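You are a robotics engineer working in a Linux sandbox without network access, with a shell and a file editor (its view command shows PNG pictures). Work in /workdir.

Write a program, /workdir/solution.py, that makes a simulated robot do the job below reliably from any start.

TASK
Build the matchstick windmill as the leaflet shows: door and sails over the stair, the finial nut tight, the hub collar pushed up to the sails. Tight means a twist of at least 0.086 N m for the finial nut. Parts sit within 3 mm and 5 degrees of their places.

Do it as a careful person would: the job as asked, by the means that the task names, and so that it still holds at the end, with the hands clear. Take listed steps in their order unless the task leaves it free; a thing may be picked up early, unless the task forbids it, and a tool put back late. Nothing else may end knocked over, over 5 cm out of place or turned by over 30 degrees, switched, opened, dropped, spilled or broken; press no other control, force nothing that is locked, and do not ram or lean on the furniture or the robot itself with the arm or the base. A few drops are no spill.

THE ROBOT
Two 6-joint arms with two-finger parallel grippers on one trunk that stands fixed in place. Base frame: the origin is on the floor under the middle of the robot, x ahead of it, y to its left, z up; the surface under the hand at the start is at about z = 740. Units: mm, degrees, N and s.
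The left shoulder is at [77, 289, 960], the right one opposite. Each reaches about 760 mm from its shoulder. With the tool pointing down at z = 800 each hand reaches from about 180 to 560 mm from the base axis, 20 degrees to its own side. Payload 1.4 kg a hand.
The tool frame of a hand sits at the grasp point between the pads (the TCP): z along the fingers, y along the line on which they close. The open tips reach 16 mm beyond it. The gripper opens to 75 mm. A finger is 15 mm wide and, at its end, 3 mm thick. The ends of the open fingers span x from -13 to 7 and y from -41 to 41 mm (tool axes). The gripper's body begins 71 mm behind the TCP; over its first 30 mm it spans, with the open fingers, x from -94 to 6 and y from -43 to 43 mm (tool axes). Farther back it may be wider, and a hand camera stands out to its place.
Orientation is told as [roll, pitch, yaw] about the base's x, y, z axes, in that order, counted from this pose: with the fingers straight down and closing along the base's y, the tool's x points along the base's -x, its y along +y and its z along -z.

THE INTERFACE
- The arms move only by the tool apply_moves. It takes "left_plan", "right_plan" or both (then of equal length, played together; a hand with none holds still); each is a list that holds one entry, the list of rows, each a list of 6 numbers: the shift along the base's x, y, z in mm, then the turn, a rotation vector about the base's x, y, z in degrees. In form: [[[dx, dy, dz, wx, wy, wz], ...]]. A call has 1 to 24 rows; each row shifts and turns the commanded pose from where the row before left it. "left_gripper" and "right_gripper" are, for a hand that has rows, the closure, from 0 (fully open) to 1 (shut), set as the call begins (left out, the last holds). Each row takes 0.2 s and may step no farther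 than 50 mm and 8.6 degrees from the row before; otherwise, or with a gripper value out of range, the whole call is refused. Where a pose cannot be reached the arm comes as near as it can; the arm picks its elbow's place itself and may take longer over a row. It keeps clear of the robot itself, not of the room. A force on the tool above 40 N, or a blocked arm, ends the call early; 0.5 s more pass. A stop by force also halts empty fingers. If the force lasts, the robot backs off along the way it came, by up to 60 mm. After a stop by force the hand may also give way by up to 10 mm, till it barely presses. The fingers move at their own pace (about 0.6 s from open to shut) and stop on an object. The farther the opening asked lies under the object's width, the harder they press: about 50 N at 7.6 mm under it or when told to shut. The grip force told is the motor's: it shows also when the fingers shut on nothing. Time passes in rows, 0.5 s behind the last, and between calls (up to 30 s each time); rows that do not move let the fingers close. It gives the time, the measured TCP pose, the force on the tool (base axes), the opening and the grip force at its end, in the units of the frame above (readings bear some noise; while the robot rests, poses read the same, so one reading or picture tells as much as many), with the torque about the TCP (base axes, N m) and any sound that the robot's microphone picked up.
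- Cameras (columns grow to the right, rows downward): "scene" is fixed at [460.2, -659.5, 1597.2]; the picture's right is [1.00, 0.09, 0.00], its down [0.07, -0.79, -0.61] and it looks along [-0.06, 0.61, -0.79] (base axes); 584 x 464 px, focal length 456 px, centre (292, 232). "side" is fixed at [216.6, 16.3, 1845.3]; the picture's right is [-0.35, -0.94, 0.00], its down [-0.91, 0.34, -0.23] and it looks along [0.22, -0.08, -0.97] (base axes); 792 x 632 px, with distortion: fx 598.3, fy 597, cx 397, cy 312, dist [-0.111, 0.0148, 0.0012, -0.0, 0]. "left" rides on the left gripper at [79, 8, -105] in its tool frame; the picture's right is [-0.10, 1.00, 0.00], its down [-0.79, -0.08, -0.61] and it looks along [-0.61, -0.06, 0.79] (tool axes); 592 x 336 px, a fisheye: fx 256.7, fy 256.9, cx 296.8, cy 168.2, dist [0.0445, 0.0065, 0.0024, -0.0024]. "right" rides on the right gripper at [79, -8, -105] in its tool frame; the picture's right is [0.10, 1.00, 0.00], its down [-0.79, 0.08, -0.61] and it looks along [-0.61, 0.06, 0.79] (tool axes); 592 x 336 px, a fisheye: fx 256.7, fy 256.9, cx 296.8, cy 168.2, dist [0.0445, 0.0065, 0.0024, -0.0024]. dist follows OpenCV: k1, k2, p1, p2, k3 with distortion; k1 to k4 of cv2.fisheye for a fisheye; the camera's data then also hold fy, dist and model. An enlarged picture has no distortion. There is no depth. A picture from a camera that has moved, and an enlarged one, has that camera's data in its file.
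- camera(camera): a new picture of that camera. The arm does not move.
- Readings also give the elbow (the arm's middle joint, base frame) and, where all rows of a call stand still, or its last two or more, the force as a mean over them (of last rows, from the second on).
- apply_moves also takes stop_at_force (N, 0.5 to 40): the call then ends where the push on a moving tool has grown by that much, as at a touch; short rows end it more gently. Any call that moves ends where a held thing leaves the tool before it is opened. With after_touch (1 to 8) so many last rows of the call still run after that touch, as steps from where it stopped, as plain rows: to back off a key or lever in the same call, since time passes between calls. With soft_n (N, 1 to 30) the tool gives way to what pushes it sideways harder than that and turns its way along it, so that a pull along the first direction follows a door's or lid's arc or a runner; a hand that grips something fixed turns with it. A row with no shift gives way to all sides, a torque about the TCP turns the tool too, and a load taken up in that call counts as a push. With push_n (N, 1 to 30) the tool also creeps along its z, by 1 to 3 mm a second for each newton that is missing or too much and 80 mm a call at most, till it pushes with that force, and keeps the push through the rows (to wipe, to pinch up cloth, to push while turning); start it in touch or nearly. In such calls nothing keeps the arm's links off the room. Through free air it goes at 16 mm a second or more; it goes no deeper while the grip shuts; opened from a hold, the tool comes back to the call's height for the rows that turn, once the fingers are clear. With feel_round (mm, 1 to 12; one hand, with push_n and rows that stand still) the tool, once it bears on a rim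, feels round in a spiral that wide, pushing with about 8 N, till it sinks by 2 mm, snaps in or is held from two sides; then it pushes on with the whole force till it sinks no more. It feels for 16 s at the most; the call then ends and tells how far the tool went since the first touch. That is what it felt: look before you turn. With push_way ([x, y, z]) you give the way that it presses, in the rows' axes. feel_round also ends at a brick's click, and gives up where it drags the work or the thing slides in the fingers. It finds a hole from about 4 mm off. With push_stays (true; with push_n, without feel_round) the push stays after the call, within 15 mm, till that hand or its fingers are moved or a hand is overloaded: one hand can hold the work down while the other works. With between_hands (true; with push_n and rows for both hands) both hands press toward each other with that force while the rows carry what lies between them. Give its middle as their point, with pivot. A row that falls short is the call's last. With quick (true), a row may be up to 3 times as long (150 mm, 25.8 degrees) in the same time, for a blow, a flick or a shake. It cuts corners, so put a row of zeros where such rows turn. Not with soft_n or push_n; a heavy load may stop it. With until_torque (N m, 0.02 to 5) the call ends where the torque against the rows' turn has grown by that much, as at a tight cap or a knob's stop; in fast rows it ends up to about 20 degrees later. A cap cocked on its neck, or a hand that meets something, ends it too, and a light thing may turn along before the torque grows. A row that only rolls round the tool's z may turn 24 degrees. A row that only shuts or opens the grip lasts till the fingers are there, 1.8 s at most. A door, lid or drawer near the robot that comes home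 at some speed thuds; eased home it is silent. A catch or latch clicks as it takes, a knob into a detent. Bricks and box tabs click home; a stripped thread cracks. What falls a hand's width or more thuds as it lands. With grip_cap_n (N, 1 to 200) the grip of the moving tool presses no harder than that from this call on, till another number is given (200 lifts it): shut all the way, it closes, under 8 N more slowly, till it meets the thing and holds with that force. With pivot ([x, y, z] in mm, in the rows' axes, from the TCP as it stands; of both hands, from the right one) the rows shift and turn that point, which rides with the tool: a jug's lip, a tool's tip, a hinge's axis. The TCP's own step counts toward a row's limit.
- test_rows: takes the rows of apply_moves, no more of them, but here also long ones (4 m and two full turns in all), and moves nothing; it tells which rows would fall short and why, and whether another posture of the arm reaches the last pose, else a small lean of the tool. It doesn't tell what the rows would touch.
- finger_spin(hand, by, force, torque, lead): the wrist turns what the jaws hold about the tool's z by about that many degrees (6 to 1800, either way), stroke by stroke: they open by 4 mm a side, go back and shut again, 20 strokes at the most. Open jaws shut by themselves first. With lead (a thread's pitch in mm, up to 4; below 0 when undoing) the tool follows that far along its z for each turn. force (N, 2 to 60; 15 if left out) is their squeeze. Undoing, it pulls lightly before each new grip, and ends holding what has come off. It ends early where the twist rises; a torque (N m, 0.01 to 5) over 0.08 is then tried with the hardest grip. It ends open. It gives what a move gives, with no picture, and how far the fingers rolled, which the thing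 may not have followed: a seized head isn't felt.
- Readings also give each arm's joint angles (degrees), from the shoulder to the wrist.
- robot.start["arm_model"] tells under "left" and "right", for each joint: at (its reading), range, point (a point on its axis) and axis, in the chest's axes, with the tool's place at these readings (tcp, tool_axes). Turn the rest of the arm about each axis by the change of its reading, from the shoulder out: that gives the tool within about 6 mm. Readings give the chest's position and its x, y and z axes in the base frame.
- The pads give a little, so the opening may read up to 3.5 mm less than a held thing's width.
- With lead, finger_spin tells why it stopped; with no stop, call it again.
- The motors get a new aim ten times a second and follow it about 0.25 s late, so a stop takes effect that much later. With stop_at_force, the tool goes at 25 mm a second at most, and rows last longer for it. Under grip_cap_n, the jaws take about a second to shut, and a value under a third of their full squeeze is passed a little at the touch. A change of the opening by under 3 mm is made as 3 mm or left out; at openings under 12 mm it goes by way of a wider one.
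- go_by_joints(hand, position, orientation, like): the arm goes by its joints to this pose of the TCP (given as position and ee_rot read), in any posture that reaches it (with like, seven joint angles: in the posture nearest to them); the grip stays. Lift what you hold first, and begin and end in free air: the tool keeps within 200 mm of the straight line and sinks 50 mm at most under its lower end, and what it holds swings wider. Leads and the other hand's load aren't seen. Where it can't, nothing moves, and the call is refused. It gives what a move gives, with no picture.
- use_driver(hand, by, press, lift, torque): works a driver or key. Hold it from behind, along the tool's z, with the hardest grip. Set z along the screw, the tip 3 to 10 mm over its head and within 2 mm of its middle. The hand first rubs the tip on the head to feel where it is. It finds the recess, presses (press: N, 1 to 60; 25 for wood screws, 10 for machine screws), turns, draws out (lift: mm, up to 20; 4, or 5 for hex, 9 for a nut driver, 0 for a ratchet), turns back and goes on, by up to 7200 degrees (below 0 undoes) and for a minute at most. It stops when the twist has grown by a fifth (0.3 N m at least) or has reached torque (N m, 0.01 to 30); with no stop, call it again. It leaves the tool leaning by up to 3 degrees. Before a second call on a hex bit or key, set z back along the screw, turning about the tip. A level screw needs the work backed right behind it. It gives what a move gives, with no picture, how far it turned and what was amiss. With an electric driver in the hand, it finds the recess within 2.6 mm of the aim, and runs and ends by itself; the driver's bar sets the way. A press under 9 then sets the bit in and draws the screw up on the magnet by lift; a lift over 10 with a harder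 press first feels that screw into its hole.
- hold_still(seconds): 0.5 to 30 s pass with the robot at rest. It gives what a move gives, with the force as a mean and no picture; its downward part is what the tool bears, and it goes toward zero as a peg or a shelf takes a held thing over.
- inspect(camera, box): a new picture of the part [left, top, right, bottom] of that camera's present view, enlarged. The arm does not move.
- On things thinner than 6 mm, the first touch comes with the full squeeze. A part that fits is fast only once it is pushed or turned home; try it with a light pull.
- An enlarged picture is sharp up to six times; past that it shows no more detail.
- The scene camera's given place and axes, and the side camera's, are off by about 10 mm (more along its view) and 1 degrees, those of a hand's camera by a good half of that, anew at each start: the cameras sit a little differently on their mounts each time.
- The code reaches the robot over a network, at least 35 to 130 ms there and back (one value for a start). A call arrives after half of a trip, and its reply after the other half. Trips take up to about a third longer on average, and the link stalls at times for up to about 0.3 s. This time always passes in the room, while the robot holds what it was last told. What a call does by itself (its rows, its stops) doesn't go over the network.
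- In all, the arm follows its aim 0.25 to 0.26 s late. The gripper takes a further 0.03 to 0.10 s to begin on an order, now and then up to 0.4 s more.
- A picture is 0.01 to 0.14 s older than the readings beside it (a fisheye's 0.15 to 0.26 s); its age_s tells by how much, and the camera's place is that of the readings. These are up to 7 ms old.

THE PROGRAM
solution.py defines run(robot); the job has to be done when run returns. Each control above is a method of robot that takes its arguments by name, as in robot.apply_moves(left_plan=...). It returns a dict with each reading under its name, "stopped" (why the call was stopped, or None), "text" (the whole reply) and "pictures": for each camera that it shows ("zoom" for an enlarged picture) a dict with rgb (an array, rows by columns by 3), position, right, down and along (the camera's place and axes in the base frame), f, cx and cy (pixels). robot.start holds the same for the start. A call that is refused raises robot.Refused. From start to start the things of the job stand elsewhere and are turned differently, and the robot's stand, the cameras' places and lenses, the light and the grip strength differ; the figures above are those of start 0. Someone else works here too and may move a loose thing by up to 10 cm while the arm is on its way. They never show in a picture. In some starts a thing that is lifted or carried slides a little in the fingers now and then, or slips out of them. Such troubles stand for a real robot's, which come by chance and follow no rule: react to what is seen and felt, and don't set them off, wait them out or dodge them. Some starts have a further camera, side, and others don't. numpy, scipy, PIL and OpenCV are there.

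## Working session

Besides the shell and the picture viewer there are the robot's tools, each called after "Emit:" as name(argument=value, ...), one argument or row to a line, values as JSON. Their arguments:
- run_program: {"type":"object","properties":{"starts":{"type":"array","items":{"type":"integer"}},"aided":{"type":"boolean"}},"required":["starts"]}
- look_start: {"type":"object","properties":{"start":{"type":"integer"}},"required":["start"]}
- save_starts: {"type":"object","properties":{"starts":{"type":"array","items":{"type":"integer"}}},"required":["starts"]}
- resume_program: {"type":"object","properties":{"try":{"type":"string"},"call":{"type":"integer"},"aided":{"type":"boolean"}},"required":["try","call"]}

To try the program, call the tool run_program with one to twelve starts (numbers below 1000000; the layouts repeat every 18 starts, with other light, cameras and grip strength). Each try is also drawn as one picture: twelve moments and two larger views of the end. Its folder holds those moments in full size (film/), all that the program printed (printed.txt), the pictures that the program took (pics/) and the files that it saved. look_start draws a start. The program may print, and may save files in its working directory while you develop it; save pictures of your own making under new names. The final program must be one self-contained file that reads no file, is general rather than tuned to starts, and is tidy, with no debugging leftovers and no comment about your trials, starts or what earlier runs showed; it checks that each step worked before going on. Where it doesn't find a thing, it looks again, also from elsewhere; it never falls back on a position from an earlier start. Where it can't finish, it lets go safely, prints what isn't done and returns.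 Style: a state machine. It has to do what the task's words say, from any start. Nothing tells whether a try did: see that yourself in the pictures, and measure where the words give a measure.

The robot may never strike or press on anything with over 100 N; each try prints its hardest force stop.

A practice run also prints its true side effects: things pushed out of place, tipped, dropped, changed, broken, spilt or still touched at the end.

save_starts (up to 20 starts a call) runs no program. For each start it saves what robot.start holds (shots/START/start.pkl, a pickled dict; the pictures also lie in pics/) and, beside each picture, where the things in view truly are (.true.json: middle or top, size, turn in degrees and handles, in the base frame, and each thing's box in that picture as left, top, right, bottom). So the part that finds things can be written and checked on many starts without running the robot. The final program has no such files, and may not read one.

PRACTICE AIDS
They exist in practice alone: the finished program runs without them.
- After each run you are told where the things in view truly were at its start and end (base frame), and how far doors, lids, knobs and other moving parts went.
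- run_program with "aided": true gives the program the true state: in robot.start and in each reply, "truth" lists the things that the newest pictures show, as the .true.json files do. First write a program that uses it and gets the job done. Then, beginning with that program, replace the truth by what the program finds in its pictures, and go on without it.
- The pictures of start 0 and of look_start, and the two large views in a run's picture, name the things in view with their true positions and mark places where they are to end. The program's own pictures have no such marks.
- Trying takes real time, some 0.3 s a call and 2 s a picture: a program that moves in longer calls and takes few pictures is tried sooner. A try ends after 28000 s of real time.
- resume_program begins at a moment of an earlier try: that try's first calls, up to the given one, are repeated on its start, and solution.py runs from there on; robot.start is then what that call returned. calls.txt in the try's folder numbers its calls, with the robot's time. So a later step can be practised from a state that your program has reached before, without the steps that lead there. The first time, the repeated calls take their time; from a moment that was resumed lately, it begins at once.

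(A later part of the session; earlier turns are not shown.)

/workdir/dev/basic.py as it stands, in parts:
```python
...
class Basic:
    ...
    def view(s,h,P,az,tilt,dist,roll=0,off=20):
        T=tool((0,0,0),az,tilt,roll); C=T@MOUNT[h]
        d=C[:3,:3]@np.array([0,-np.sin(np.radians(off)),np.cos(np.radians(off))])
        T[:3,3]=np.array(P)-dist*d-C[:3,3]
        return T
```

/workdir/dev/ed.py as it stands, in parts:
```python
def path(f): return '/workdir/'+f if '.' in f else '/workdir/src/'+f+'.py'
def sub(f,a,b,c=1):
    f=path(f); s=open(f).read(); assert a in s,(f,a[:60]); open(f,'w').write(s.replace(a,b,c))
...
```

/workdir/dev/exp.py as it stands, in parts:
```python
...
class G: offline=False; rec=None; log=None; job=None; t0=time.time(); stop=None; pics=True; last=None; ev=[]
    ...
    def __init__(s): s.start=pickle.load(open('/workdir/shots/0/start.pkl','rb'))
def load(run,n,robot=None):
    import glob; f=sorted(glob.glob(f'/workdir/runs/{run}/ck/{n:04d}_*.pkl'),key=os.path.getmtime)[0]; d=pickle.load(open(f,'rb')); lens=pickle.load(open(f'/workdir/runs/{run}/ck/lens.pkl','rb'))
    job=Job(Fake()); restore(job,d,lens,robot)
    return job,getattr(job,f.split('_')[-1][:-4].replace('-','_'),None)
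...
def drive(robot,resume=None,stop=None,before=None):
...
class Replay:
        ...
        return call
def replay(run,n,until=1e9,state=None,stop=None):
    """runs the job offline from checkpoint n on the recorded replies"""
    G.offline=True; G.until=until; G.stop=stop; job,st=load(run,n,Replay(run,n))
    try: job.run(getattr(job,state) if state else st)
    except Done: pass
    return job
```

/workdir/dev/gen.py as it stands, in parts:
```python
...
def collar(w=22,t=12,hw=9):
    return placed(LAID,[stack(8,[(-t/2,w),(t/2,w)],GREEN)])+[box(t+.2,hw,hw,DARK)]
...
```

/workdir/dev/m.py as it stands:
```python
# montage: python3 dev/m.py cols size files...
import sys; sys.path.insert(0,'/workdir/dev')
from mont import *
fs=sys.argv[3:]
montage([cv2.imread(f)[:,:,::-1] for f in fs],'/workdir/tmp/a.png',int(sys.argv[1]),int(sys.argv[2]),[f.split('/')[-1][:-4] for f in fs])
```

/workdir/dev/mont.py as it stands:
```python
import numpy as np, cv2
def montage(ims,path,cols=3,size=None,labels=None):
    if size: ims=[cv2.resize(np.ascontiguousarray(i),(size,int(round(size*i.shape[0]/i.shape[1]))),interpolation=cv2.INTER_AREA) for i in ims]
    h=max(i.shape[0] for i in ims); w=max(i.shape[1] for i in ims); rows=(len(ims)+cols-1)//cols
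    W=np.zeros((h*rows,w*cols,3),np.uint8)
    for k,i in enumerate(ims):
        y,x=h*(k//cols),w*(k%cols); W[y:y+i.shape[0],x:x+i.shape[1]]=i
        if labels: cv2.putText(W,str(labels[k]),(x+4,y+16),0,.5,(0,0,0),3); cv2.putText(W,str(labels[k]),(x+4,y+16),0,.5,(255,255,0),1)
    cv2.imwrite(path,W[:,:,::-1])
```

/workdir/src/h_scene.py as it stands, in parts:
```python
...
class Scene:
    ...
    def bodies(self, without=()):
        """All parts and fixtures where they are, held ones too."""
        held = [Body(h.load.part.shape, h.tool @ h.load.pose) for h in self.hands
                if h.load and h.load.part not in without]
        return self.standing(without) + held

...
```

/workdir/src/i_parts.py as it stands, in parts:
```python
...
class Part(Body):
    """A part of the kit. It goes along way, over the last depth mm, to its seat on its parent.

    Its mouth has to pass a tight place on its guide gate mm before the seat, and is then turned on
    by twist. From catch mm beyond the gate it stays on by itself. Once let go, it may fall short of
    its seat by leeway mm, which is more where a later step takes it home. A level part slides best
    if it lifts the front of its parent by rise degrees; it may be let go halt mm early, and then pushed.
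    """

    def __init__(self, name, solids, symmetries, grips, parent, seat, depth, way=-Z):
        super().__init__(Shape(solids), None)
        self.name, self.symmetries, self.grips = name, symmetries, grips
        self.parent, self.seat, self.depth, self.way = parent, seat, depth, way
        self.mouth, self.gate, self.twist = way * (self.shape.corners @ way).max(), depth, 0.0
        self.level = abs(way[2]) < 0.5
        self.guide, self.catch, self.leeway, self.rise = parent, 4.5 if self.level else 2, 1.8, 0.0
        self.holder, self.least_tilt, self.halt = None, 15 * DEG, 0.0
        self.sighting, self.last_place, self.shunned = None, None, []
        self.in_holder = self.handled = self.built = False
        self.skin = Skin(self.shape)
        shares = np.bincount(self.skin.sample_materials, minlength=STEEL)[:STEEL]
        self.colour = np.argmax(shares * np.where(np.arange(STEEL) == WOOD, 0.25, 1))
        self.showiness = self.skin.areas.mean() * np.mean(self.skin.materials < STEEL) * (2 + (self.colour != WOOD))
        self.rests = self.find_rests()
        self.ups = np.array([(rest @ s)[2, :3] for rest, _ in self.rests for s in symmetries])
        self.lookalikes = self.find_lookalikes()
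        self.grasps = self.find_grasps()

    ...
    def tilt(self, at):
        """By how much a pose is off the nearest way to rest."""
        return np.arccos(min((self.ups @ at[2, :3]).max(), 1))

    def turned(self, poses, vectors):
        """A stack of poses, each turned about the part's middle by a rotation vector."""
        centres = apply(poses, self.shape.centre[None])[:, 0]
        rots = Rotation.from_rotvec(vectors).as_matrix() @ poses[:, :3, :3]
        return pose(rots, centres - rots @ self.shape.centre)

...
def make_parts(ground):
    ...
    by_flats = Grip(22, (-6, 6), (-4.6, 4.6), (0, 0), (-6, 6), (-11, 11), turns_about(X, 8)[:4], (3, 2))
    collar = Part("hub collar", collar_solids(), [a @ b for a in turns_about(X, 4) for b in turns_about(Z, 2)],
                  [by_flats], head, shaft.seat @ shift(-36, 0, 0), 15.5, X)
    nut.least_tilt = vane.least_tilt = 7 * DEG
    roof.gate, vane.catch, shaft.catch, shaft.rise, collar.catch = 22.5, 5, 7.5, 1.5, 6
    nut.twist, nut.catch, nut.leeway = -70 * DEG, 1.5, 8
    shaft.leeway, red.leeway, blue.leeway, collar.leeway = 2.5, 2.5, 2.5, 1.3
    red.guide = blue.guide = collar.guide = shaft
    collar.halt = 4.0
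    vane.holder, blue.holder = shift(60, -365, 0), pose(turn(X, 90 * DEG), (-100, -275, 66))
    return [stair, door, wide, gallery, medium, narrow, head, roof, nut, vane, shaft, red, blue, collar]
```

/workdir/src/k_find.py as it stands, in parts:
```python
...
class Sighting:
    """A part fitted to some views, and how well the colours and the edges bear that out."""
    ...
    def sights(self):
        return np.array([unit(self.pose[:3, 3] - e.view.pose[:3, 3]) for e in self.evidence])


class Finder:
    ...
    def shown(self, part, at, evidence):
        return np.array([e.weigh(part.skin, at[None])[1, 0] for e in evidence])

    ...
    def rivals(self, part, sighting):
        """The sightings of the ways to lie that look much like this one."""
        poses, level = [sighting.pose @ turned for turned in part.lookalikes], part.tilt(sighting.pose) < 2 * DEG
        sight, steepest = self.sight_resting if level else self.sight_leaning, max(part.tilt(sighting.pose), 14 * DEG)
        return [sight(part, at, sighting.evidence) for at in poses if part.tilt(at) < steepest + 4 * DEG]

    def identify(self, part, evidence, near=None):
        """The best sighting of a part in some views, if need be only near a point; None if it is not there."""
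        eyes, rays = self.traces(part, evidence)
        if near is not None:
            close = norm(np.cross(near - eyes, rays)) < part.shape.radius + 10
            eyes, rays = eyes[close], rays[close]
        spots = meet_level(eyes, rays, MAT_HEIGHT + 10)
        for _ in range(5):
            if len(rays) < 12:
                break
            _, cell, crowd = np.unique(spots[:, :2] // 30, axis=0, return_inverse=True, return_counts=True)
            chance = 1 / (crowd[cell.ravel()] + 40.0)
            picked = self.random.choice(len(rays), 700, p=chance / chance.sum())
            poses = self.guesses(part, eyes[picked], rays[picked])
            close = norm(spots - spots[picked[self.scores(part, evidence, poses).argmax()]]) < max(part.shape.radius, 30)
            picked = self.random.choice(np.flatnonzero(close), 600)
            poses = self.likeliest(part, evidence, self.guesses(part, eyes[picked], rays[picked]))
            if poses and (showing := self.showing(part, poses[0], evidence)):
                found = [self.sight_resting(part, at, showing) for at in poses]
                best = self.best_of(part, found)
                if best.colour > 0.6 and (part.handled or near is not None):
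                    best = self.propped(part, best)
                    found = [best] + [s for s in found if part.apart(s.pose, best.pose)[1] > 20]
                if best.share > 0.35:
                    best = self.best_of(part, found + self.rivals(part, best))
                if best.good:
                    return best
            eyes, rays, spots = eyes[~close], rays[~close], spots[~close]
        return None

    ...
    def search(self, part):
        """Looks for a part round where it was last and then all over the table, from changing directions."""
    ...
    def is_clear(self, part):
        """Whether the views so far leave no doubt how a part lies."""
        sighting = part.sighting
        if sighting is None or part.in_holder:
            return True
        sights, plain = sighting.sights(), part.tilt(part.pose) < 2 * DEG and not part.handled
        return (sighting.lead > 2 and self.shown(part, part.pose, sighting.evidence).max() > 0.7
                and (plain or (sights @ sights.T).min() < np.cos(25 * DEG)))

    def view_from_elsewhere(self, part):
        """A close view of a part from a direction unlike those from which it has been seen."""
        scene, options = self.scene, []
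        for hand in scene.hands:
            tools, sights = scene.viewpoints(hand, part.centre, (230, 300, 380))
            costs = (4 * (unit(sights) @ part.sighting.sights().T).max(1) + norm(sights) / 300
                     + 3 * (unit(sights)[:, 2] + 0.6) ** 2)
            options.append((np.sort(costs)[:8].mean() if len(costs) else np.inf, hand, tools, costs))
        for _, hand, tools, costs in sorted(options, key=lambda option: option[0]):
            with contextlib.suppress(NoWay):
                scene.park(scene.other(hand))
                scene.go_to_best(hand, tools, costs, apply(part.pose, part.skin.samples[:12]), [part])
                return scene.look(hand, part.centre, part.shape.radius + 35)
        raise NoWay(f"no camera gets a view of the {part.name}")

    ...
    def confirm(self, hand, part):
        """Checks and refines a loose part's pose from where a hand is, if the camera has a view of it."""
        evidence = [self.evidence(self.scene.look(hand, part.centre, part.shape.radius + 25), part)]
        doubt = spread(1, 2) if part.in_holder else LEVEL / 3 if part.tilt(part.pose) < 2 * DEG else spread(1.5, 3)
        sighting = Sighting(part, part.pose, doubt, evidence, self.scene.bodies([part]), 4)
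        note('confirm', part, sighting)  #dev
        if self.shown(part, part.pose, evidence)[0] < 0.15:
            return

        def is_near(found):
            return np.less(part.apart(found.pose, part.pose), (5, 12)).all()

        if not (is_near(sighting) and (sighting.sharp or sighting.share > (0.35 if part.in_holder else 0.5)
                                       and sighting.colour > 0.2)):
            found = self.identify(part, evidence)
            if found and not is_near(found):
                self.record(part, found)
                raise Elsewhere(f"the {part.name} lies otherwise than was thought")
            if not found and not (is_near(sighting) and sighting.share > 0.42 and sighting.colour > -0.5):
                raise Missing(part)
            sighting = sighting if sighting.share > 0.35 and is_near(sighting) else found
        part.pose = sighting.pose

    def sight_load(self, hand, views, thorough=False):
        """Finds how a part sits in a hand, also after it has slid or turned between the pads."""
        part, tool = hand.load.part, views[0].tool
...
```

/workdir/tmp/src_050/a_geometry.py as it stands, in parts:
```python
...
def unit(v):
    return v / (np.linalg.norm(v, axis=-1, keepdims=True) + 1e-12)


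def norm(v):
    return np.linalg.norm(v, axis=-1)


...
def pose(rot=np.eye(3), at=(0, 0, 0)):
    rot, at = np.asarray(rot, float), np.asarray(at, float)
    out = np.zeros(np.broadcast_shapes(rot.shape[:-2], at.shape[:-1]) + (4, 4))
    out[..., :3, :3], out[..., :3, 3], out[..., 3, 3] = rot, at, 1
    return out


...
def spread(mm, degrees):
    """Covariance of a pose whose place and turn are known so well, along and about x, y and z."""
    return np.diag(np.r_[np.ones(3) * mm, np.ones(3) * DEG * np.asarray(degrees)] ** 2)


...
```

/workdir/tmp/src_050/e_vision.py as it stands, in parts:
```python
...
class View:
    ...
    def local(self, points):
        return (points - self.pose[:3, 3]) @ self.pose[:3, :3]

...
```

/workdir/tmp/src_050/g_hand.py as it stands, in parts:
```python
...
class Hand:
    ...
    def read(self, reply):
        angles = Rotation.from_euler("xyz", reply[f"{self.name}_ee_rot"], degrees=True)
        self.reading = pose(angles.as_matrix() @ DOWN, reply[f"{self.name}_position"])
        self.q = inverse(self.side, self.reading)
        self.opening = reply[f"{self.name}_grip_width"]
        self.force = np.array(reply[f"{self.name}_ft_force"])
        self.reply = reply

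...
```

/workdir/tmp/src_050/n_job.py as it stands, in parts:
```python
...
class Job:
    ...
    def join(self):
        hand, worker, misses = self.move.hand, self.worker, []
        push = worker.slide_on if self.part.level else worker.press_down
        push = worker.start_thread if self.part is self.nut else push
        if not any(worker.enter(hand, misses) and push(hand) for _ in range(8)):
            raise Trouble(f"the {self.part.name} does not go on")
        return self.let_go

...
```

View /workdir/tmp/a.png

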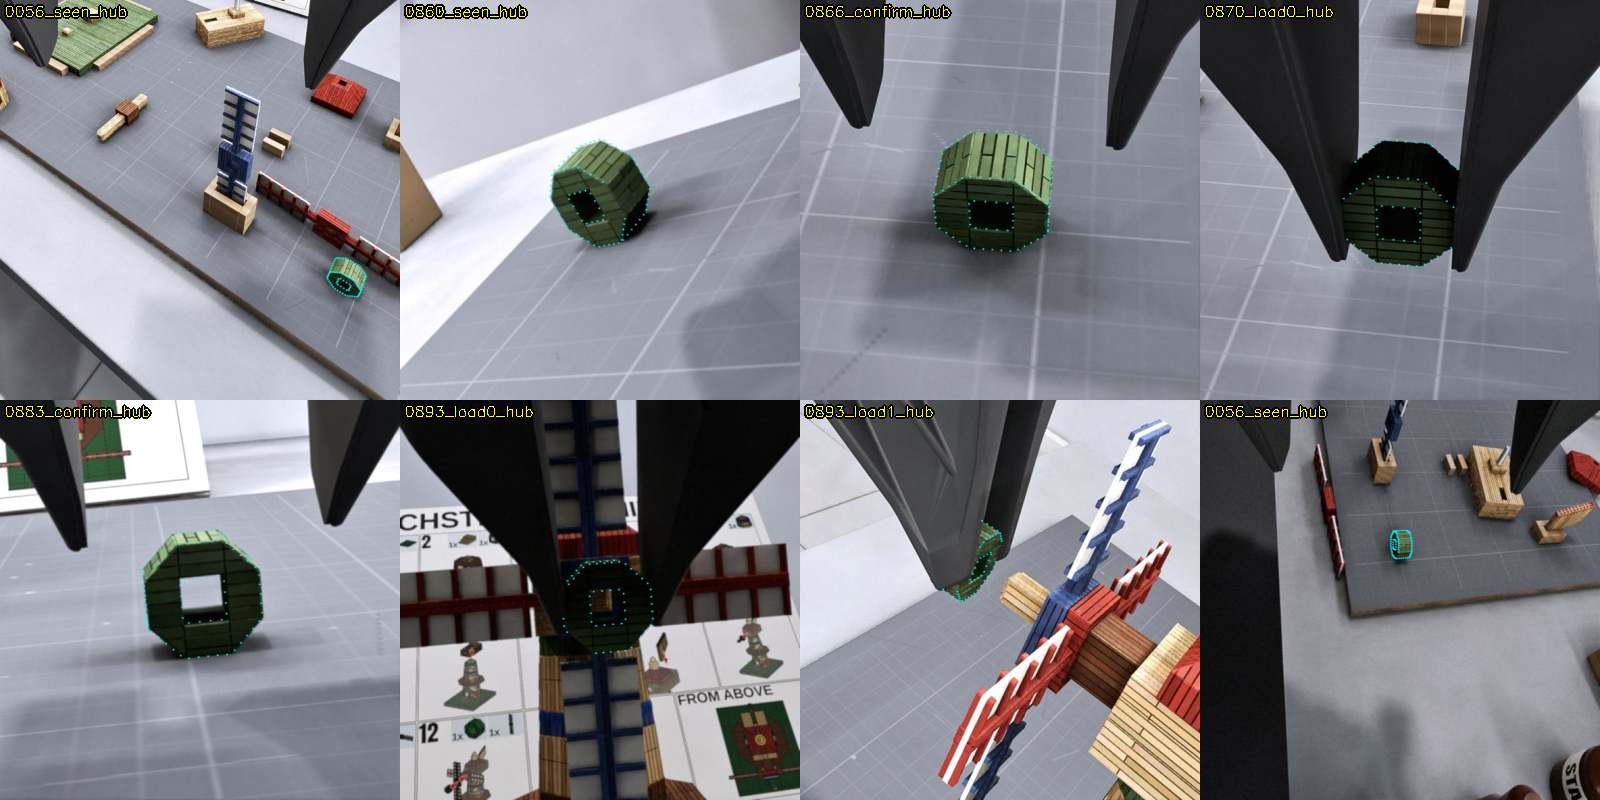

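```bash
cd /workdir/dev; export OMP_NUM_THREADS=1 OPENBLAS_NUM_THREADS=1; cat > t50.py <<'E'
# leads of confirm / check_load views over lookalikes
from exp import *
import exp,glob,io
G.pics=False; G.log=io.StringIO()
def go(run,pat):
    for f in sorted(glob.glob(f'/workdir/runs/{run}/ck/*_take.pkl')):
        n=int(os.path.basename(f)[:4]); d=pickle.load(open(f,'rb'))
        name=make_names[d['part']]
        if not re.search(pat,name): continue
        out=[]
        def nt(kind,*a):
            if kind=='state': 
                G.job=a[0]
                if a[1].__name__!='take': raise Done
            if kind=='confirm':
                p,s=a; r=G.job.finder.rivals(p,s); out.append('confirm s%.2f lead %s'%(s.share,[round(s.merit-x.merit,1) for x in r]))
            if kind=='load':
                p,s,at,_=a; F=G.job.finder; oth=G.job.scene.bodies([p])
                r=[Sighting(p,s.pose@t,spread(1.5,3),s.evidence,oth,3) for t in p.lookalikes]; out.append('load s%.2f lead %s'%(s.share,sorted(round(s.merit-x.merit,1) for x in r)[:3]))
        builtins.note=nt
        try: replay(run,n)
        except Exception as e: out.append(repr(e))
        print(run,n,name,' | '.join(out),flush=True)
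make_names=['stair','door','wide','gallery','medium','narrow','head','roof','nut','vane','shaft','red','blue','collar']
for run in sys.argv[2:]: go(run,sys.argv[1])
E
(timeout 550 python3 t50.py collar 050_start48 050_start49 050_start51 050_start52 050_start53 051_start50 047_start43 047_start37 047_start39 > ../tmp/t50a.txt 2>&1 &) ; timeout 560 python3 t50.py 'stair|door|wide|gal|med|nar|head|roof|vane|shaft|red|blue' 050_start48 > ../tmp/t50b.txt 2>&1; cat ../tmp/t50a.txt ../tmp/t50b.txt | sed 's/np.float64//g'
```

```text
050_start48 860 collar 
050_start48 877 collar 
050_start49 776 collar 
050_start49 795 collar 
050_start51 839 collar 
050_start52 879 collar 
050_start52 897 collar 
050_start53 766 collar 
050_start53 783 collar 
051_start50 1208 collar 
051_start50 1526 collar 
047_start43 914 collar 
047_start43 1082 collar 
047_start37 852 collar 
047_start37 871 collar 
047_start39 836 collar 
050_start48 56 stair 
050_start48 73 stair 
050_start48 110 door 
050_start48 145 wide 
050_start48 179 gallery 
050_start48 213 medium 
050_start48 249 narrow 
050_start48 286 head 
050_start48 304 head 
050_start48 336 roof 
050_start48 353 roof 
050_start48 670 vane 
050_start48 687 vane 
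050_start48 731 shaft 
050_start48 767 red 
050_start48 818 blue 
```

```bash
cd /workdir/dev; export OMP_NUM_THREADS=1 OPENBLAS_NUM_THREADS=1; python3 - <<'E'
s=open('exp.py').read()
s=s.replace("def load(run,n,robot=None):\n    import glob; f=sorted(glob.glob(f'/workdir/runs/{run}/ck/{n:04d}_*.pkl'),key=os.path.getmtime)[0];","def load(run,n,robot=None,tag='*'):\n    import glob; f=sorted(glob.glob(f'/workdir/runs/{run}/ck/{n:04d}_{tag}.pkl'),key=os.path.getmtime)[0];")
s=s.replace("def replay(run,n,until=1e9,state=None,stop=None):","def replay(run,n,until=1e9,state=None,stop=None,tag='*'):").replace("job,st=load(run,n,Replay(run,n))","job,st=load(run,n,Replay(run,n),tag)")
open('exp.py','w').write(s)
E
sed -i "s/try: replay(run,n)/try: replay(run,n,tag='take')/" t50.py
(timeout 550 python3 t50.py collar 050_start48 050_start49 050_start51 050_start52 050_start53 051_start50 047_start43 047_start37 047_start39 > ../tmp/t50a.txt 2>&1 &) ; timeout 560 python3 t50.py 'stair|door|wide|gal|med|nar|head|roof|vane|shaft|red|blue' 050_start48 > ../tmp/t50b.txt 2>&1; sleep 20; cat ../tmp/t50a.txt ../tmp/t50b.txt | sed 's/np.float64//g'
```

```text
050_start48 860 collar confirm s0.99 lead [(3.0)] | load s0.75 lead [(3.0)]
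050_start48 877 collar confirm s1.00 lead [(1.9)] | load s0.83 lead [(0.4)]
050_start49 776 collar confirm s0.91 lead [(2.0)] | load s0.75 lead [(2.8)]
050_start49 795 collar confirm s0.88 lead [(1.4)] | load s0.78 lead [(1.4)]
050_start51 839 collar confirm s0.97 lead [(1.8)] | load s0.91 lead [(2.3)]
050_start52 879 collar confirm s0.94 lead [(2.0)] | load s0.69 lead [(1.8)]
050_start52 897 collar confirm s0.92 lead [(1.3)] | load s0.81 lead [(1.1)]
050_start53 766 collar confirm s0.90 lead [(2.6)] | load s0.75 lead [(2.7)]
050_start53 783 collar confirm s0.79 lead [(2.5)] | load s0.96 lead [(2.2)]
051_start50 1208 collar confirm s0.91 lead [(-0.4)] | load s0.89 lead [(0.2)]
051_start50 1526 collar confirm s0.80 lead [(-1.7)] | load s0.76 lead [(-0.5)]
047_start43 914 collar confirm s0.14 lead [(-0.8)]
047_start43 1082 collar confirm s1.00 lead [(-0.2)] | load s0.82 lead [(-0.2)]
047_start37 852 collar confirm s0.93 lead [(1.5)] | load s0.70 lead [(2.3)]
047_start37 871 collar confirm s0.93 lead [(1.8)] | load s0.98 lead [(3.3)]
047_start39 836 collar confirm s0.78 lead [(-0.9)] | load s0.92 lead [(-0.9)]
diverged at 876 inspect apply_moves
047_start39 865 collar confirm s0.83 lead [(0.8)]
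050_start48 56 stair confirm s1.00 lead [(21.7), (17.5), (13.6), (18.5), (22.2), (10.1), (14.5)] | load s0.79 lead [(8.3), (9.0), (9.5)]
050_start48 73 stair confirm s0.96 lead [(28.3), (26.5), (13.4), (27.8), (30.0), (16.3), (12.4)] | load s0.82 lead [(10.6), (11.3), (12.2)]
050_start48 110 door confirm s0.88 lead [(21.9), (7.8), (14.4), (7.5), (14.4), (7.4), (23.8), (72.0), (58.2), (71.3)] | load s0.80 lead [(15.1), (15.1), (15.1)]
050_start48 145 wide confirm s0.94 lead [(18.2)] | load s0.87 lead [(16.3), (88.3), (99.5)]
050_start48 179 gallery confirm s0.89 lead [(6.9), (18.0)] | load s0.92 lead [(7.1), (11.3)]
050_start48 213 medium confirm s0.91 lead [(19.5)] | load s0.78 lead [(16.5), (64.2), (69.4)]
050_start48 249 narrow confirm s0.94 lead [(18.6)] | load s0.80 lead [(18.7), (52.8), (56.0)]
050_start48 286 head confirm s0.84 lead [(11.1)] | load s0.69 lead [(4.8), (10.2), (13.9)]
050_start48 304 head confirm s0.82 lead [(12.0)] | load s0.78 lead [(7.7), (8.5), (12.6)]
050_start48 336 roof confirm s0.98 lead [(29.5)] | load s0.97 lead [(22.1)]
050_start48 353 roof confirm s0.97 lead [(29.8)] | load s1.00 lead [(22.3)]
050_start48 670 vane confirm s0.62 lead [(-0.7)] | load s0.66 lead [(0.8)]
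050_start48 687 vane confirm s0.66 lead [] | load s0.77 lead [(3.0)]
050_start48 731 shaft confirm s0.93 lead [(12.2)] | load s0.81 lead [(8.5), (9.7)]
050_start48 767 red confirm s0.61 lead [(46.1), (1.5), (12.3)] | load s0.74 lead [(0.3), (1.2), (4.7)]
050_start48 818 blue confirm s0.65 lead [(51.8), (57.6), (51.3), (0.6), (0.8)] | load s0.54 lead [(6.9), (8.1), (36.9)]
```

```bash
cd /workdir; export OMP_NUM_THREADS=1 OPENBLAS_NUM_THREADS=1; grep -n -E "seen hub|!!|confirm" runs/047_start43/log.txt | tail -14; grep -n -E "seen hub|load" runs/047_start39/log.txt | tail -5; grep -n "seen hub" runs/047_start39/log.txt; ls runs/047_start43/o/*seen_hub*; python3 dev/m.py 4 400 runs/047_start43/o/*seen_hub* runs/047_start43/o/*confirm_hub* runs/047_start39/o/*confirm_hub* runs/047_start39/o/*load0_hub*
```

```text
613:892 !! the hub collar is not where it was examine<locate<run
619:914  seen hub collar [ -97.7 -368.1   11. ] up [-0.0, 0.71, 0.71] s0.51 c0.9 lead 2.4 n1
624:919  confirm [-0.4 -0.1 0.0|-0.0 0.0 -0.1] s0.15 c-0.6 cam 0.03/2
625:919 !! the hub collar is not where it was confirm<take<take<run
630:941  seen hub collar [-100.  -369.7   11. ] up [-0.0, 1.0, -0.0] s0.72 c1.0 lead 0.6 n1
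631:945 !! the hub collar is not where it was examine<locate<run
644:1024  seen hub collar [ -98.  -368.3   11. ] up [0.0, 1.0, 0.0] s0.79 c0.4 lead 0.8 n1
645:1029  seen hub collar [ -98.4 -370.3   11. ] up [0.0, 1.0, 0.0] s0.74 c0.5 lead 0.6 n2
646:1034 !! the hub collar is not where it was examine<locate<run
651:1058  seen hub collar [-101.4 -372.3   11. ] up [0.0, 1.0, 0.0] s0.49 c0.5 lead 0.7 n1
652:1062 !! the hub collar is not where it was examine<locate<run
658:1082  seen hub collar [ -98.7 -368.7   11. ] up [0.0, 0.71, -0.71] s0.76 c0.3 lead 3.2 n1
663:1087  confirm [-0.6 -0.3 0.0|0.0 -0.0 2.8] s0.98 c0.1 cam 0.14/8
726:1183 !! the hub collar does not go on join<run
625:836  seen hub collar [ -99.8 -369.8   10.9] up [-0.0, 1.0, 0.0] s0.80 c0.9 lead 4.1 n4
633:846  load [-0.3 0.0 0.2|0.0 0.3 -0.0] s0.92 c1.2 n1 cam 0.77/53
647:860  load [-0.1 0.3 0.9|-1.1 0.0 0.0] s0.98 c1.4 n1 cam 0.78/64
657:876  load [-0.1 -0.1 0.0|-1.2 -0.2 -0.7] s0.83 c-0.7 n5 cam 0.83/52
662:883  load [-0.9 -0.0 -0.0|-0.1 1.2 0.2] s0.77 c1.1 n1 cam 0.94/15 0.85/301
13:56  seen hub collar [ -99.8 -369.8   10.9] up [0.0, 1.0, -0.0] s0.91 c1.1 lead 1.9 n2
624:833  seen hub collar [ -99.8 -369.8   10.9] up [0.0, 1.0, -0.0] s0.84 c1.0 lead 1.9 n3
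625:836  seen hub collar [ -99.8 -369.8   10.9] up [-0.0, 1.0, 0.0] s0.80 c0.9 lead 4.1 n4
runs/047_start43/o/0888_seen_hub .jpg
runs/047_start43/o/0914_seen_hub .jpg
runs/047_start43/o/0941_seen_hub .jpg
runs/047_start43/o/1024_seen_hub .jpg
runs/047_start43/o/1029_seen_hub .jpg
runs/047_start43/o/1058_seen_hub .jpg
runs/047_start43/o/1082_seen_hub .jpg
```

View /workdir/tmp/a.png

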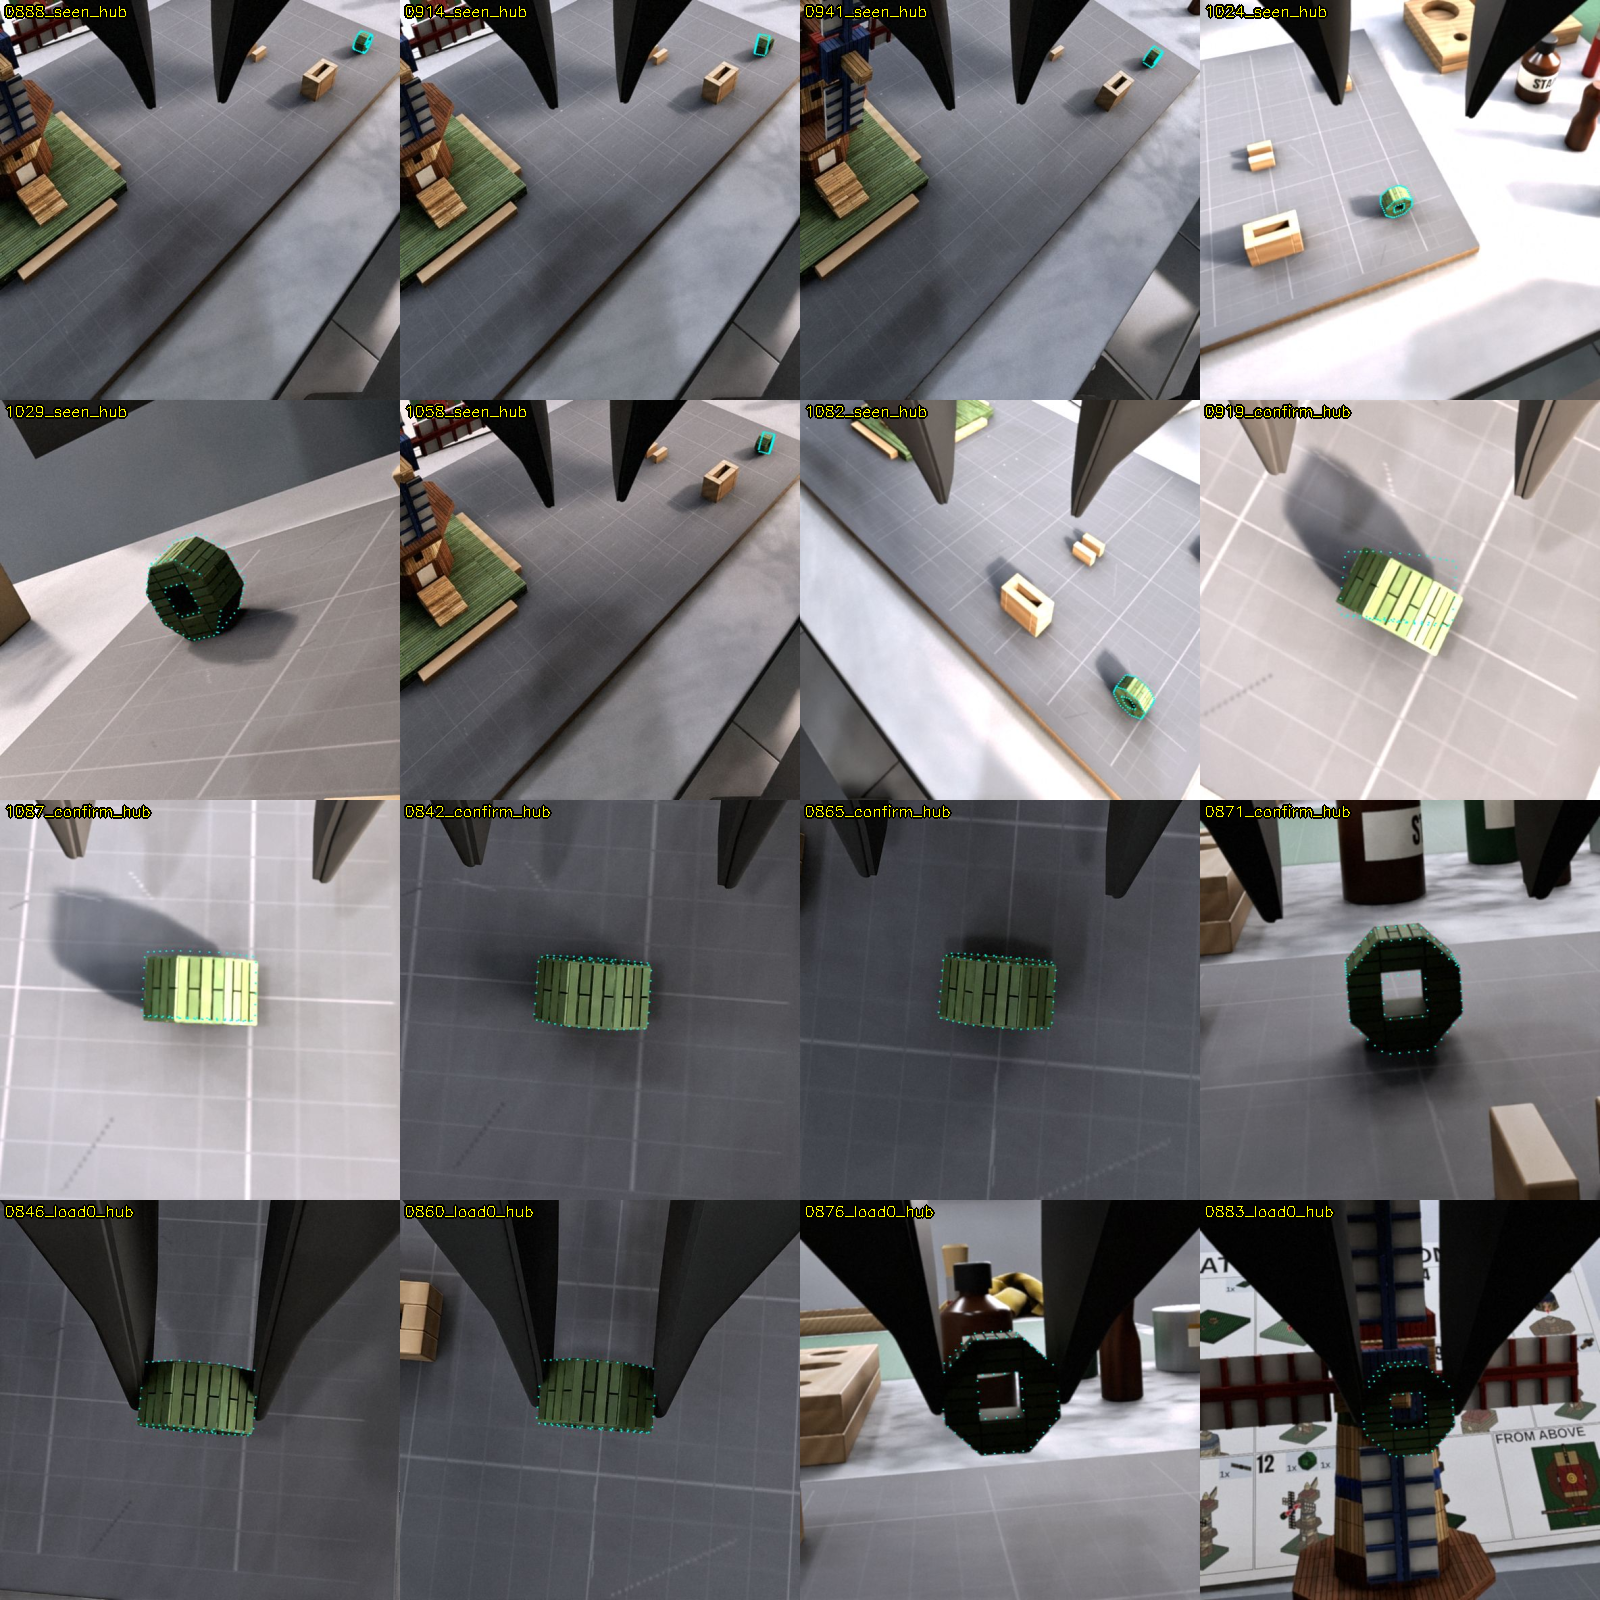

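```bash
cd /workdir/dev; export OMP_NUM_THREADS=1 OPENBLAS_NUM_THREADS=1; cat ed.py; python3 - <<'E'
from ed import *
sub('i_parts','''    if it lifts the front of its parent by rise degrees; it may be let go halt mm early, and then pushed.
''','''    if it lifts the front of its parent by rise degrees; it may be let go halt mm early, and then pushed.
    If it has a bore, only a close look along that axis tells how it is turned.
''')
sub('i_parts','''        self.holder, self.least_tilt, self.halt = None, 15 * DEG, 0.0
''','''        self.holder, self.least_tilt, self.halt, self.bore = None, 15 * DEG, 0.0, None
''')
sub('i_parts','''    collar.halt = 4.0
''','''    collar.halt, collar.bore = 4.0, X
''')
sub('k_find','''                if best.good:
                    return best''','''                if best.good or best.sharp and near is not None:
                    return best''')
sub('k_find','''        sights, plain = sighting.sights(), part.tilt(part.pose) < 2 * DEG and not part.handled
        return (sighting.lead > 2 and self.shown(part, part.pose, sighting.evidence).max() > 0.7
                and (plain or (sights @ sights.T).min() < np.cos(25 * DEG)))
''','''        sights, plain = sighting.sights(), part.tilt(part.pose) < 2 * DEG and not part.handled
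        close = np.array([e.view.f > 4 * e.view.local(part.centre)[2] for e in sighting.evidence])
        return (sighting.lead > 2 and self.shown(part, part.pose, sighting.evidence).max() > 0.7
                and (plain or (sights @ sights.T).min() < np.cos(25 * DEG))
                and (part.bore is None or (close & (part.along_bore(sights) > 0.6)).any()))
''')
sub('k_find','''            costs = (4 * (unit(sights) @ part.sighting.sights().T).max(1) + norm(sights) / 300
                     + 3 * (unit(sights)[:, 2] + 0.6) ** 2)
''','''            costs = (4 * (unit(sights) @ part.sighting.sights().T).max(1) + norm(sights) / 300
                     + 3 * (unit(sights)[:, 2] + 0.6) ** 2 + 20 * np.maximum(0.75 - part.along_bore(sights), 0))
''')
sub('i_parts','''    def turned(self, poses, vectors):''','''    def along_bore(self, sights):
        """How nearly some lines of sight run along the bore, from 0 to 1."""
        return 1 if self.bore is None else np.abs(unit(sights) @ self.pose[:3, :3] @ self.bore)

    def turned(self, poses, vectors):''')
sub('k_find','''            sighting = sighting if sighting.share > 0.35 and is_near(sighting) else found
        part.pose = sighting.pose
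''','''            sighting = sighting if sighting.share > 0.35 and is_near(sighting) else found
        part.pose = sighting.pose
        if part.bore is not None and part.sighting is None:
            part.sighting, sighting.lead = sighting, 0
''')
E
cat ../src/g_hand.py | sed -n 1,240p
```

```text
def path(f): return '/workdir/'+f if '.' in f else '/workdir/src/'+f+'.py'
def sub(f,a,b,c=1):
    f=path(f); s=open(f).read(); assert a in s,(f,a[:60]); open(f,'w').write(s.replace(a,b,c))
def between(f,a,b,new):
    f=path(f); s=open(f).read(); i=s.index(a); j=s.index(b,i+1) if b else len(s); open(f,'w').write(s[:i]+new+s[j:])
from f_space import *

# ----------------------------------------------------------------------------
# A hand: its moves against the joints' friction, its grip and its camera
# ----------------------------------------------------------------------------

FULL_OPENING = 75.0
PAD = np.array([0.0, 0.0, 10.0])
# For each joint: its dead band by friction, the run-up that it needs, and how its stops scatter.
FRICTION = np.radians([0.35, 1.15, 0.7, 0.65, 0.65, 0.6])
RUN_UP = np.radians([0.6, 1.0, 1.0, 1.2, 0.9, 1.0])
SCATTER = np.radians([0.12, 0.35, 0.35, 0.17, 0.1, 0.2])
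# How far it trails its command when it creeps down or up, and what share of a row's step comes on top.
TRAIL = np.radians([[-0.37, -0.62, -0.88, -0.68, -0.62, -0.48], [0.33, 0.72, 0.68, 0.48, 0.55, 0.48]])
DRAG = np.array([0.05, 0.45, 0.1, 0.4, 0.35, 0.35])


class Trouble(Exception):
    """A step did not work."""


class NoWay(Trouble):
    """An arm cannot get to a pose."""


class Stopped(Trouble):
    """A move ended early."""


class Load:
    """A part in a hand: the grasp that was meant, and the part's pose in the tool's frame."""

    def __init__(self, part, grasp, at):
        self.part, self.grasp, self.pose = part, grasp, at

    def centred(self):
        """The pose with the gripped faces flat on the pads and midway between them."""
        tools = self.pose @ np.array([grasp.tool for grasp in self.part.grasps])
        tool = tools[np.argmax(tools[:, 1, 1] - norm(tools[:, :3, 3]) / 2000)]
        flat = about(PAD, aligning(tool[:3, 1], Y))
        return shift(-(flat @ tool)[1, 3] * Y) @ flat @ self.pose

    def slip(self): return gap(self.centred() @ inv(self.pose) @ shift(PAD), shift(PAD))  #dev


@functools.lru_cache(200)
def gripper_shape(side, opening):
    """Each side has a shape of its own, by which its gripper is told from the other."""
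    return Shape(finger_solids(opening) + [PALM], 3, traced=4)


def camera_pose(picture):
    u, _, v = np.linalg.svd(np.c_[picture["right"], picture["down"], picture["along"]])
    return pose(u @ v, picture["position"])


class Hand:
    """One arm with its gripper and camera. Poses are true ones unless they are called read."""

    def __init__(self, robot, name):
        self.robot, self.name, self.side = robot, name, SIDES[name]
        self.model, self.play = ArmModel(self.side), np.zeros(6)
        self.read(robot.start)
        self.command, self.in_step = self.q.copy(), True
        self.trail = TRAIL.copy()
        self.lens = robot.start["pictures"][name]
        self.read_mount = inv(self.reading) @ camera_pose(self.lens)
        self.mount_error, self.mount_known = np.eye(4), False
        rgb = self.lens["rgb"].reshape(-1, 3) + 1.0
        rgb = rgb[rgb.max(1) > np.percentile(rgb.max(1), 35)]
        self.gain, self.balanced = 1 / np.median(rgb / rgb.mean(1, keepdims=True), 0), 0
        self.load = None

    def read(self, reply):
        angles = Rotation.from_euler("xyz", reply[f"{self.name}_ee_rot"], degrees=True)
        self.reading = pose(angles.as_matrix() @ DOWN, reply[f"{self.name}_position"])
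        self.q = inverse(self.side, self.reading)
        self.opening = reply[f"{self.name}_grip_width"]
        self.force = np.array(reply[f"{self.name}_ft_force"])
        self.reply = reply

    @property
    def tool(self):
        return self.model.true(self.q, self.play)

    @property
    def mount(self):
        return self.mount_error @ self.read_mount

    def bearing(self, point):
        """The heading from the shoulder toward a point."""
        return np.arctan2(*(point - shoulder(self.side))[1::-1])

    def gripper(self):
        return Body(gripper_shape(self.side, round(self.opening * 4) / 4), self.tool)

    def arm(self, q=None):
        """The beam and the arm's links, from the shoulder out."""
        stand, frames = self.model.ends(self.model.x)[0], links(self.side, self.q if q is None else q)
        return [Body(BEAM, stand @ shift(BEAM_MIDDLE))] + [Body(s, stand @ frames[k]) for k, s in LINK_SHAPES.items()]

    def outline(self):
        return [self.gripper()] + self.arm()[1:]

    # Moves

    def run(self, commands, **options):
        """Plays a list of joint commands, split where one is too long for a row."""
        steps = []
        for before, command in itertools.pairwise([self.command, *commands]):
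            steps.extend(joint_line(self.side, before, command, 48))
        for first in range(0, len(steps), 24):
            chunk, before = np.array(steps[first:first + 24]), self.q
            tools = forward(self.side, np.vstack([self.command, chunk]))
            rows = gaps(tools[:-1], tools[1:]) / np.r_[1, 1, 1, DEG, DEG, DEG]
            self.read(self.robot.apply_moves(**{f"{self.name}_plan": [rows.tolist()]}, **options))
            self.command = chunk[-1]
            self.track_backlash(before, chunk)
            if self.reply["stopped"]:
                self.command = self.q.copy()
                raise Stopped(f"the {self.name} arm was stopped: {self.reply['stopped']}")
            if "out of reach" in self.reply["text"]:
                self.reset()
                raise NoWay(f"the {self.name} arm fell short")

    def reset(self):
        """Sets the commanded pose outright, after a call that has left it somewhere near the hand."""
        self.command, before = self.q.copy(), self.q
        angles = Rotation.from_matrix(self.reading[:3, :3] @ DOWN).as_euler("xyz", degrees=True)
        try:
            self.read(self.robot.go_by_joints(hand=self.name, position=self.reading[:3, 3].tolist(),
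                                              orientation=angles.tolist(), like=self.reply[f"{self.name}_joint angles"]))
            self.in_step = True
        except self.robot.Refused:
            self.in_step = False
        self.track_backlash(before, [self.command])

    def track_backlash(self, before, commands):
        motor = [before]
        for command in commands:
            motor.append(np.clip(motor[-1], command - self.trail[1], command - self.trail[0]))
        steps = np.diff(motor, axis=0)
        made, wanted = self.q - before, motor[-1] - before
        one_way = np.abs(steps).sum(0) < np.abs(wanted) + 0.1 * DEG
        for step in np.where(one_way, made / len(steps), steps):
            self.play = np.clip(self.play + step / ArmModel.BACKLASH, -1, 1)

    def follow(self, path, **options):
        """Goes through joint readings, leading each joint by as much as it trails."""
        way, run, commands = np.zeros(6), np.zeros(6), []
        for step, q in zip(np.diff([self.q, *path], axis=0), path):
            way, run = np.clip(way + step / (0.25 * FRICTION), -1, 1), np.where(run * step < 0, 0, run) + step
            drag = DRAG * np.clip(step, -DEG, DEG)
            commands.append(q + self.trail.mean(0) + way * np.diff(self.trail, axis=0)[0] / 2 + drag)
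        self.run(commands, **options)
        for joint in np.flatnonzero((np.abs(run) > 2 * FRICTION) & (np.abs(step) < DEG)):
            k, trailed = int(run[joint] > 0), (self.command - self.q - drag)[joint]
            self.trail[k, joint] += 0.08 * np.clip(trailed - self.trail[k, joint], -0.4 * DEG, 0.4 * DEG)

    def joints_along(self, tools):
        """Joint readings for a row of poses that begins where the hand is."""
        path, play = self.model.joints(tools, self.play), [self.play]
        for step in np.diff(np.vstack([self.q, path]), axis=0):
            play.append(np.clip(play[-1] + step / ArmModel.BACKLASH, -1, 1))
        return self.model.joints(tools, np.array(play[1:]))

    def glide(self, tool, step=6.0):
        """Goes straight to a pose, by step mm a row and more slowly at the end."""
        way = gap(self.tool, tool)
        near = moved(self.tool, way * max(1 - step / 3 / (norm(way[:3]) + 1e-6), 0))
        self.follow(self.joints_along(np.vstack([straight(self.tool, near, step), straight(near, tool, 1.1)])))

    def peck(self, point, spot, way, beyond):
        """Carries a point of the tool through a spot and some way beyond, by turning one joint alone."""
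        driver, rate, rest = self.line_up(point, spot, way)
        command, length = rest.copy(), (spot - apply(self.tool, point)) @ way + beyond
        command[driver] = self.q[driver] + rate * length + np.sign(rate) * FRICTION[driver] * 1.3
        self.run([*np.linspace(rest, command, 5), command])

    def line_up(self, point, spot, way, tolerance=0.45):
        """Sets two joints so that a turn of a third carries a point of the tool through a spot.

        A joint cannot make a small step, for it sticks and then slips; so it takes a run-up, from
        the side away from the work, until it happens to stop in the right place. Gives the third
        joint and its turn for a millimetre along way.
        """
        slopes = jacobian(self.side, self.q, apply(self.tool, point))[:3].T
        driver = int(np.argmax(np.abs(unit(slopes) @ way) - 0.1 * (norm(slopes) < 300) - (norm(slopes) < 120)))
        pair = list(max(itertools.combinations(np.delete(np.arange(5), driver), 2), key=lambda two: abs(
            np.linalg.det(unit(slopes[[driver, *two]]))) / (norm(slopes) * SCATTER)[list(two)].sum()))
        sides = np.where(slopes @ way > 0, 1.0, -1.0)
        rest, lead = self.q.copy(), FRICTION * 1.25
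        for attempt in range(14):
            turns = np.zeros(6)
            for _ in range(2):
                reached = apply(self.model.true(self.q + turns, self.play), point)
                turns[[driver] + pair] += np.linalg.solve(slopes[[driver] + pair].T, spot - reached)
            across = (slopes - np.outer(slopes @ way / (slopes[driver] @ way), slopes[driver])) * turns[:, None]
            if norm(across.sum(0)) < tolerance * (1 + attempt / 14):
                break
            moving = [j for j in pair if norm(across[j]) > 0.6 * tolerance] or pair
            play = np.where(np.isin(np.arange(6), moving), sides, self.play)
            wanted = self.q + turns + ArmModel.BACKLASH * (play - self.play)
            back, fore = rest.copy(), rest.copy()
            back[moving] = (wanted - sides * (RUN_UP + FRICTION))[moving]
            fore[moving] = (wanted + sides * lead)[moving]
            self.run([back, back, back, fore, fore])
            self.play[moving] = sides[moving]
            lead[moving] += 0.6 * (sides * (wanted - self.q))[moving]
            rest[moving] = (self.q + 0.3 * sides * FRICTION)[moving]
        return driver, 1 / (slopes[driver] @ way), rest

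    def grip(self, opening, **options):
        closure = float(np.clip(1 - opening / FULL_OPENING, 0, 1))
        self.run([self.command], **{f"{self.name}_gripper": closure}, **options)

    def squeeze(self, force):
        self.grip(0, grip_cap_n=force)
        if self.reply[f"{self.name}_grasp_force"] < 0.6 * force:
            self.run([self.command] * 3)

    def back_off(self, distance):
        self.glide(self.tool @ shift(0, 0, -distance))

    # The camera

    def picture(self, point, radius):
        """An enlarged view of a ball in the room."""
        lens, local = self.lens, apply(inv(self.tool @ self.mount), point)
        off = np.arctan2(norm(local[:2]), local[2])
        off *= 1 + sum(k * off ** (2 * n + 2) for n, k in enumerate(lens["dist"]))
        middle = unit(local[:2]) * off * lens["f"] + [lens["cx"], lens["cy"]]
        size = np.array(lens["rgb"].shape[1::-1])
        half = np.clip(np.arctan2(radius, norm(local)) * lens["f"], 50, size[1] / 2)
        middle = np.clip(middle, half, size - half)
        frame = np.r_[middle - half, middle + half].round().astype(int).tolist()
        picture = self.robot.inspect(camera=self.name, box=frame)["pictures"]["zoom"]
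        mount = self.mount_error @ inv(self.reading) @ camera_pose(picture)
        mount[:3, 3] = self.mount[:3, 3]
        return View(picture, self.tool, mount, point, self.gain, [self.gripper(), *self.arm()[:3]])
```

```bash
cd /workdir; export OMP_NUM_THREADS=1 OPENBLAS_NUM_THREADS=1; cat > solution.py <<'E'
import sys; sys.path.insert(0,'/workdir/dev')
from exp import *
def run(robot):
    drive(robot,stop=lambda j,n: n=='recover' and len(G.ev)>15)
E
cp solution.py dev/stub.py; python3 build.py; rm -rf runs/049_* runs/04[0-6]*/pics runs/05*/pics; cp -r src tmp/src_052
```

```text
unused names: []
unused members: ['faces', 'force']
long lines: 14 lines 3384
```

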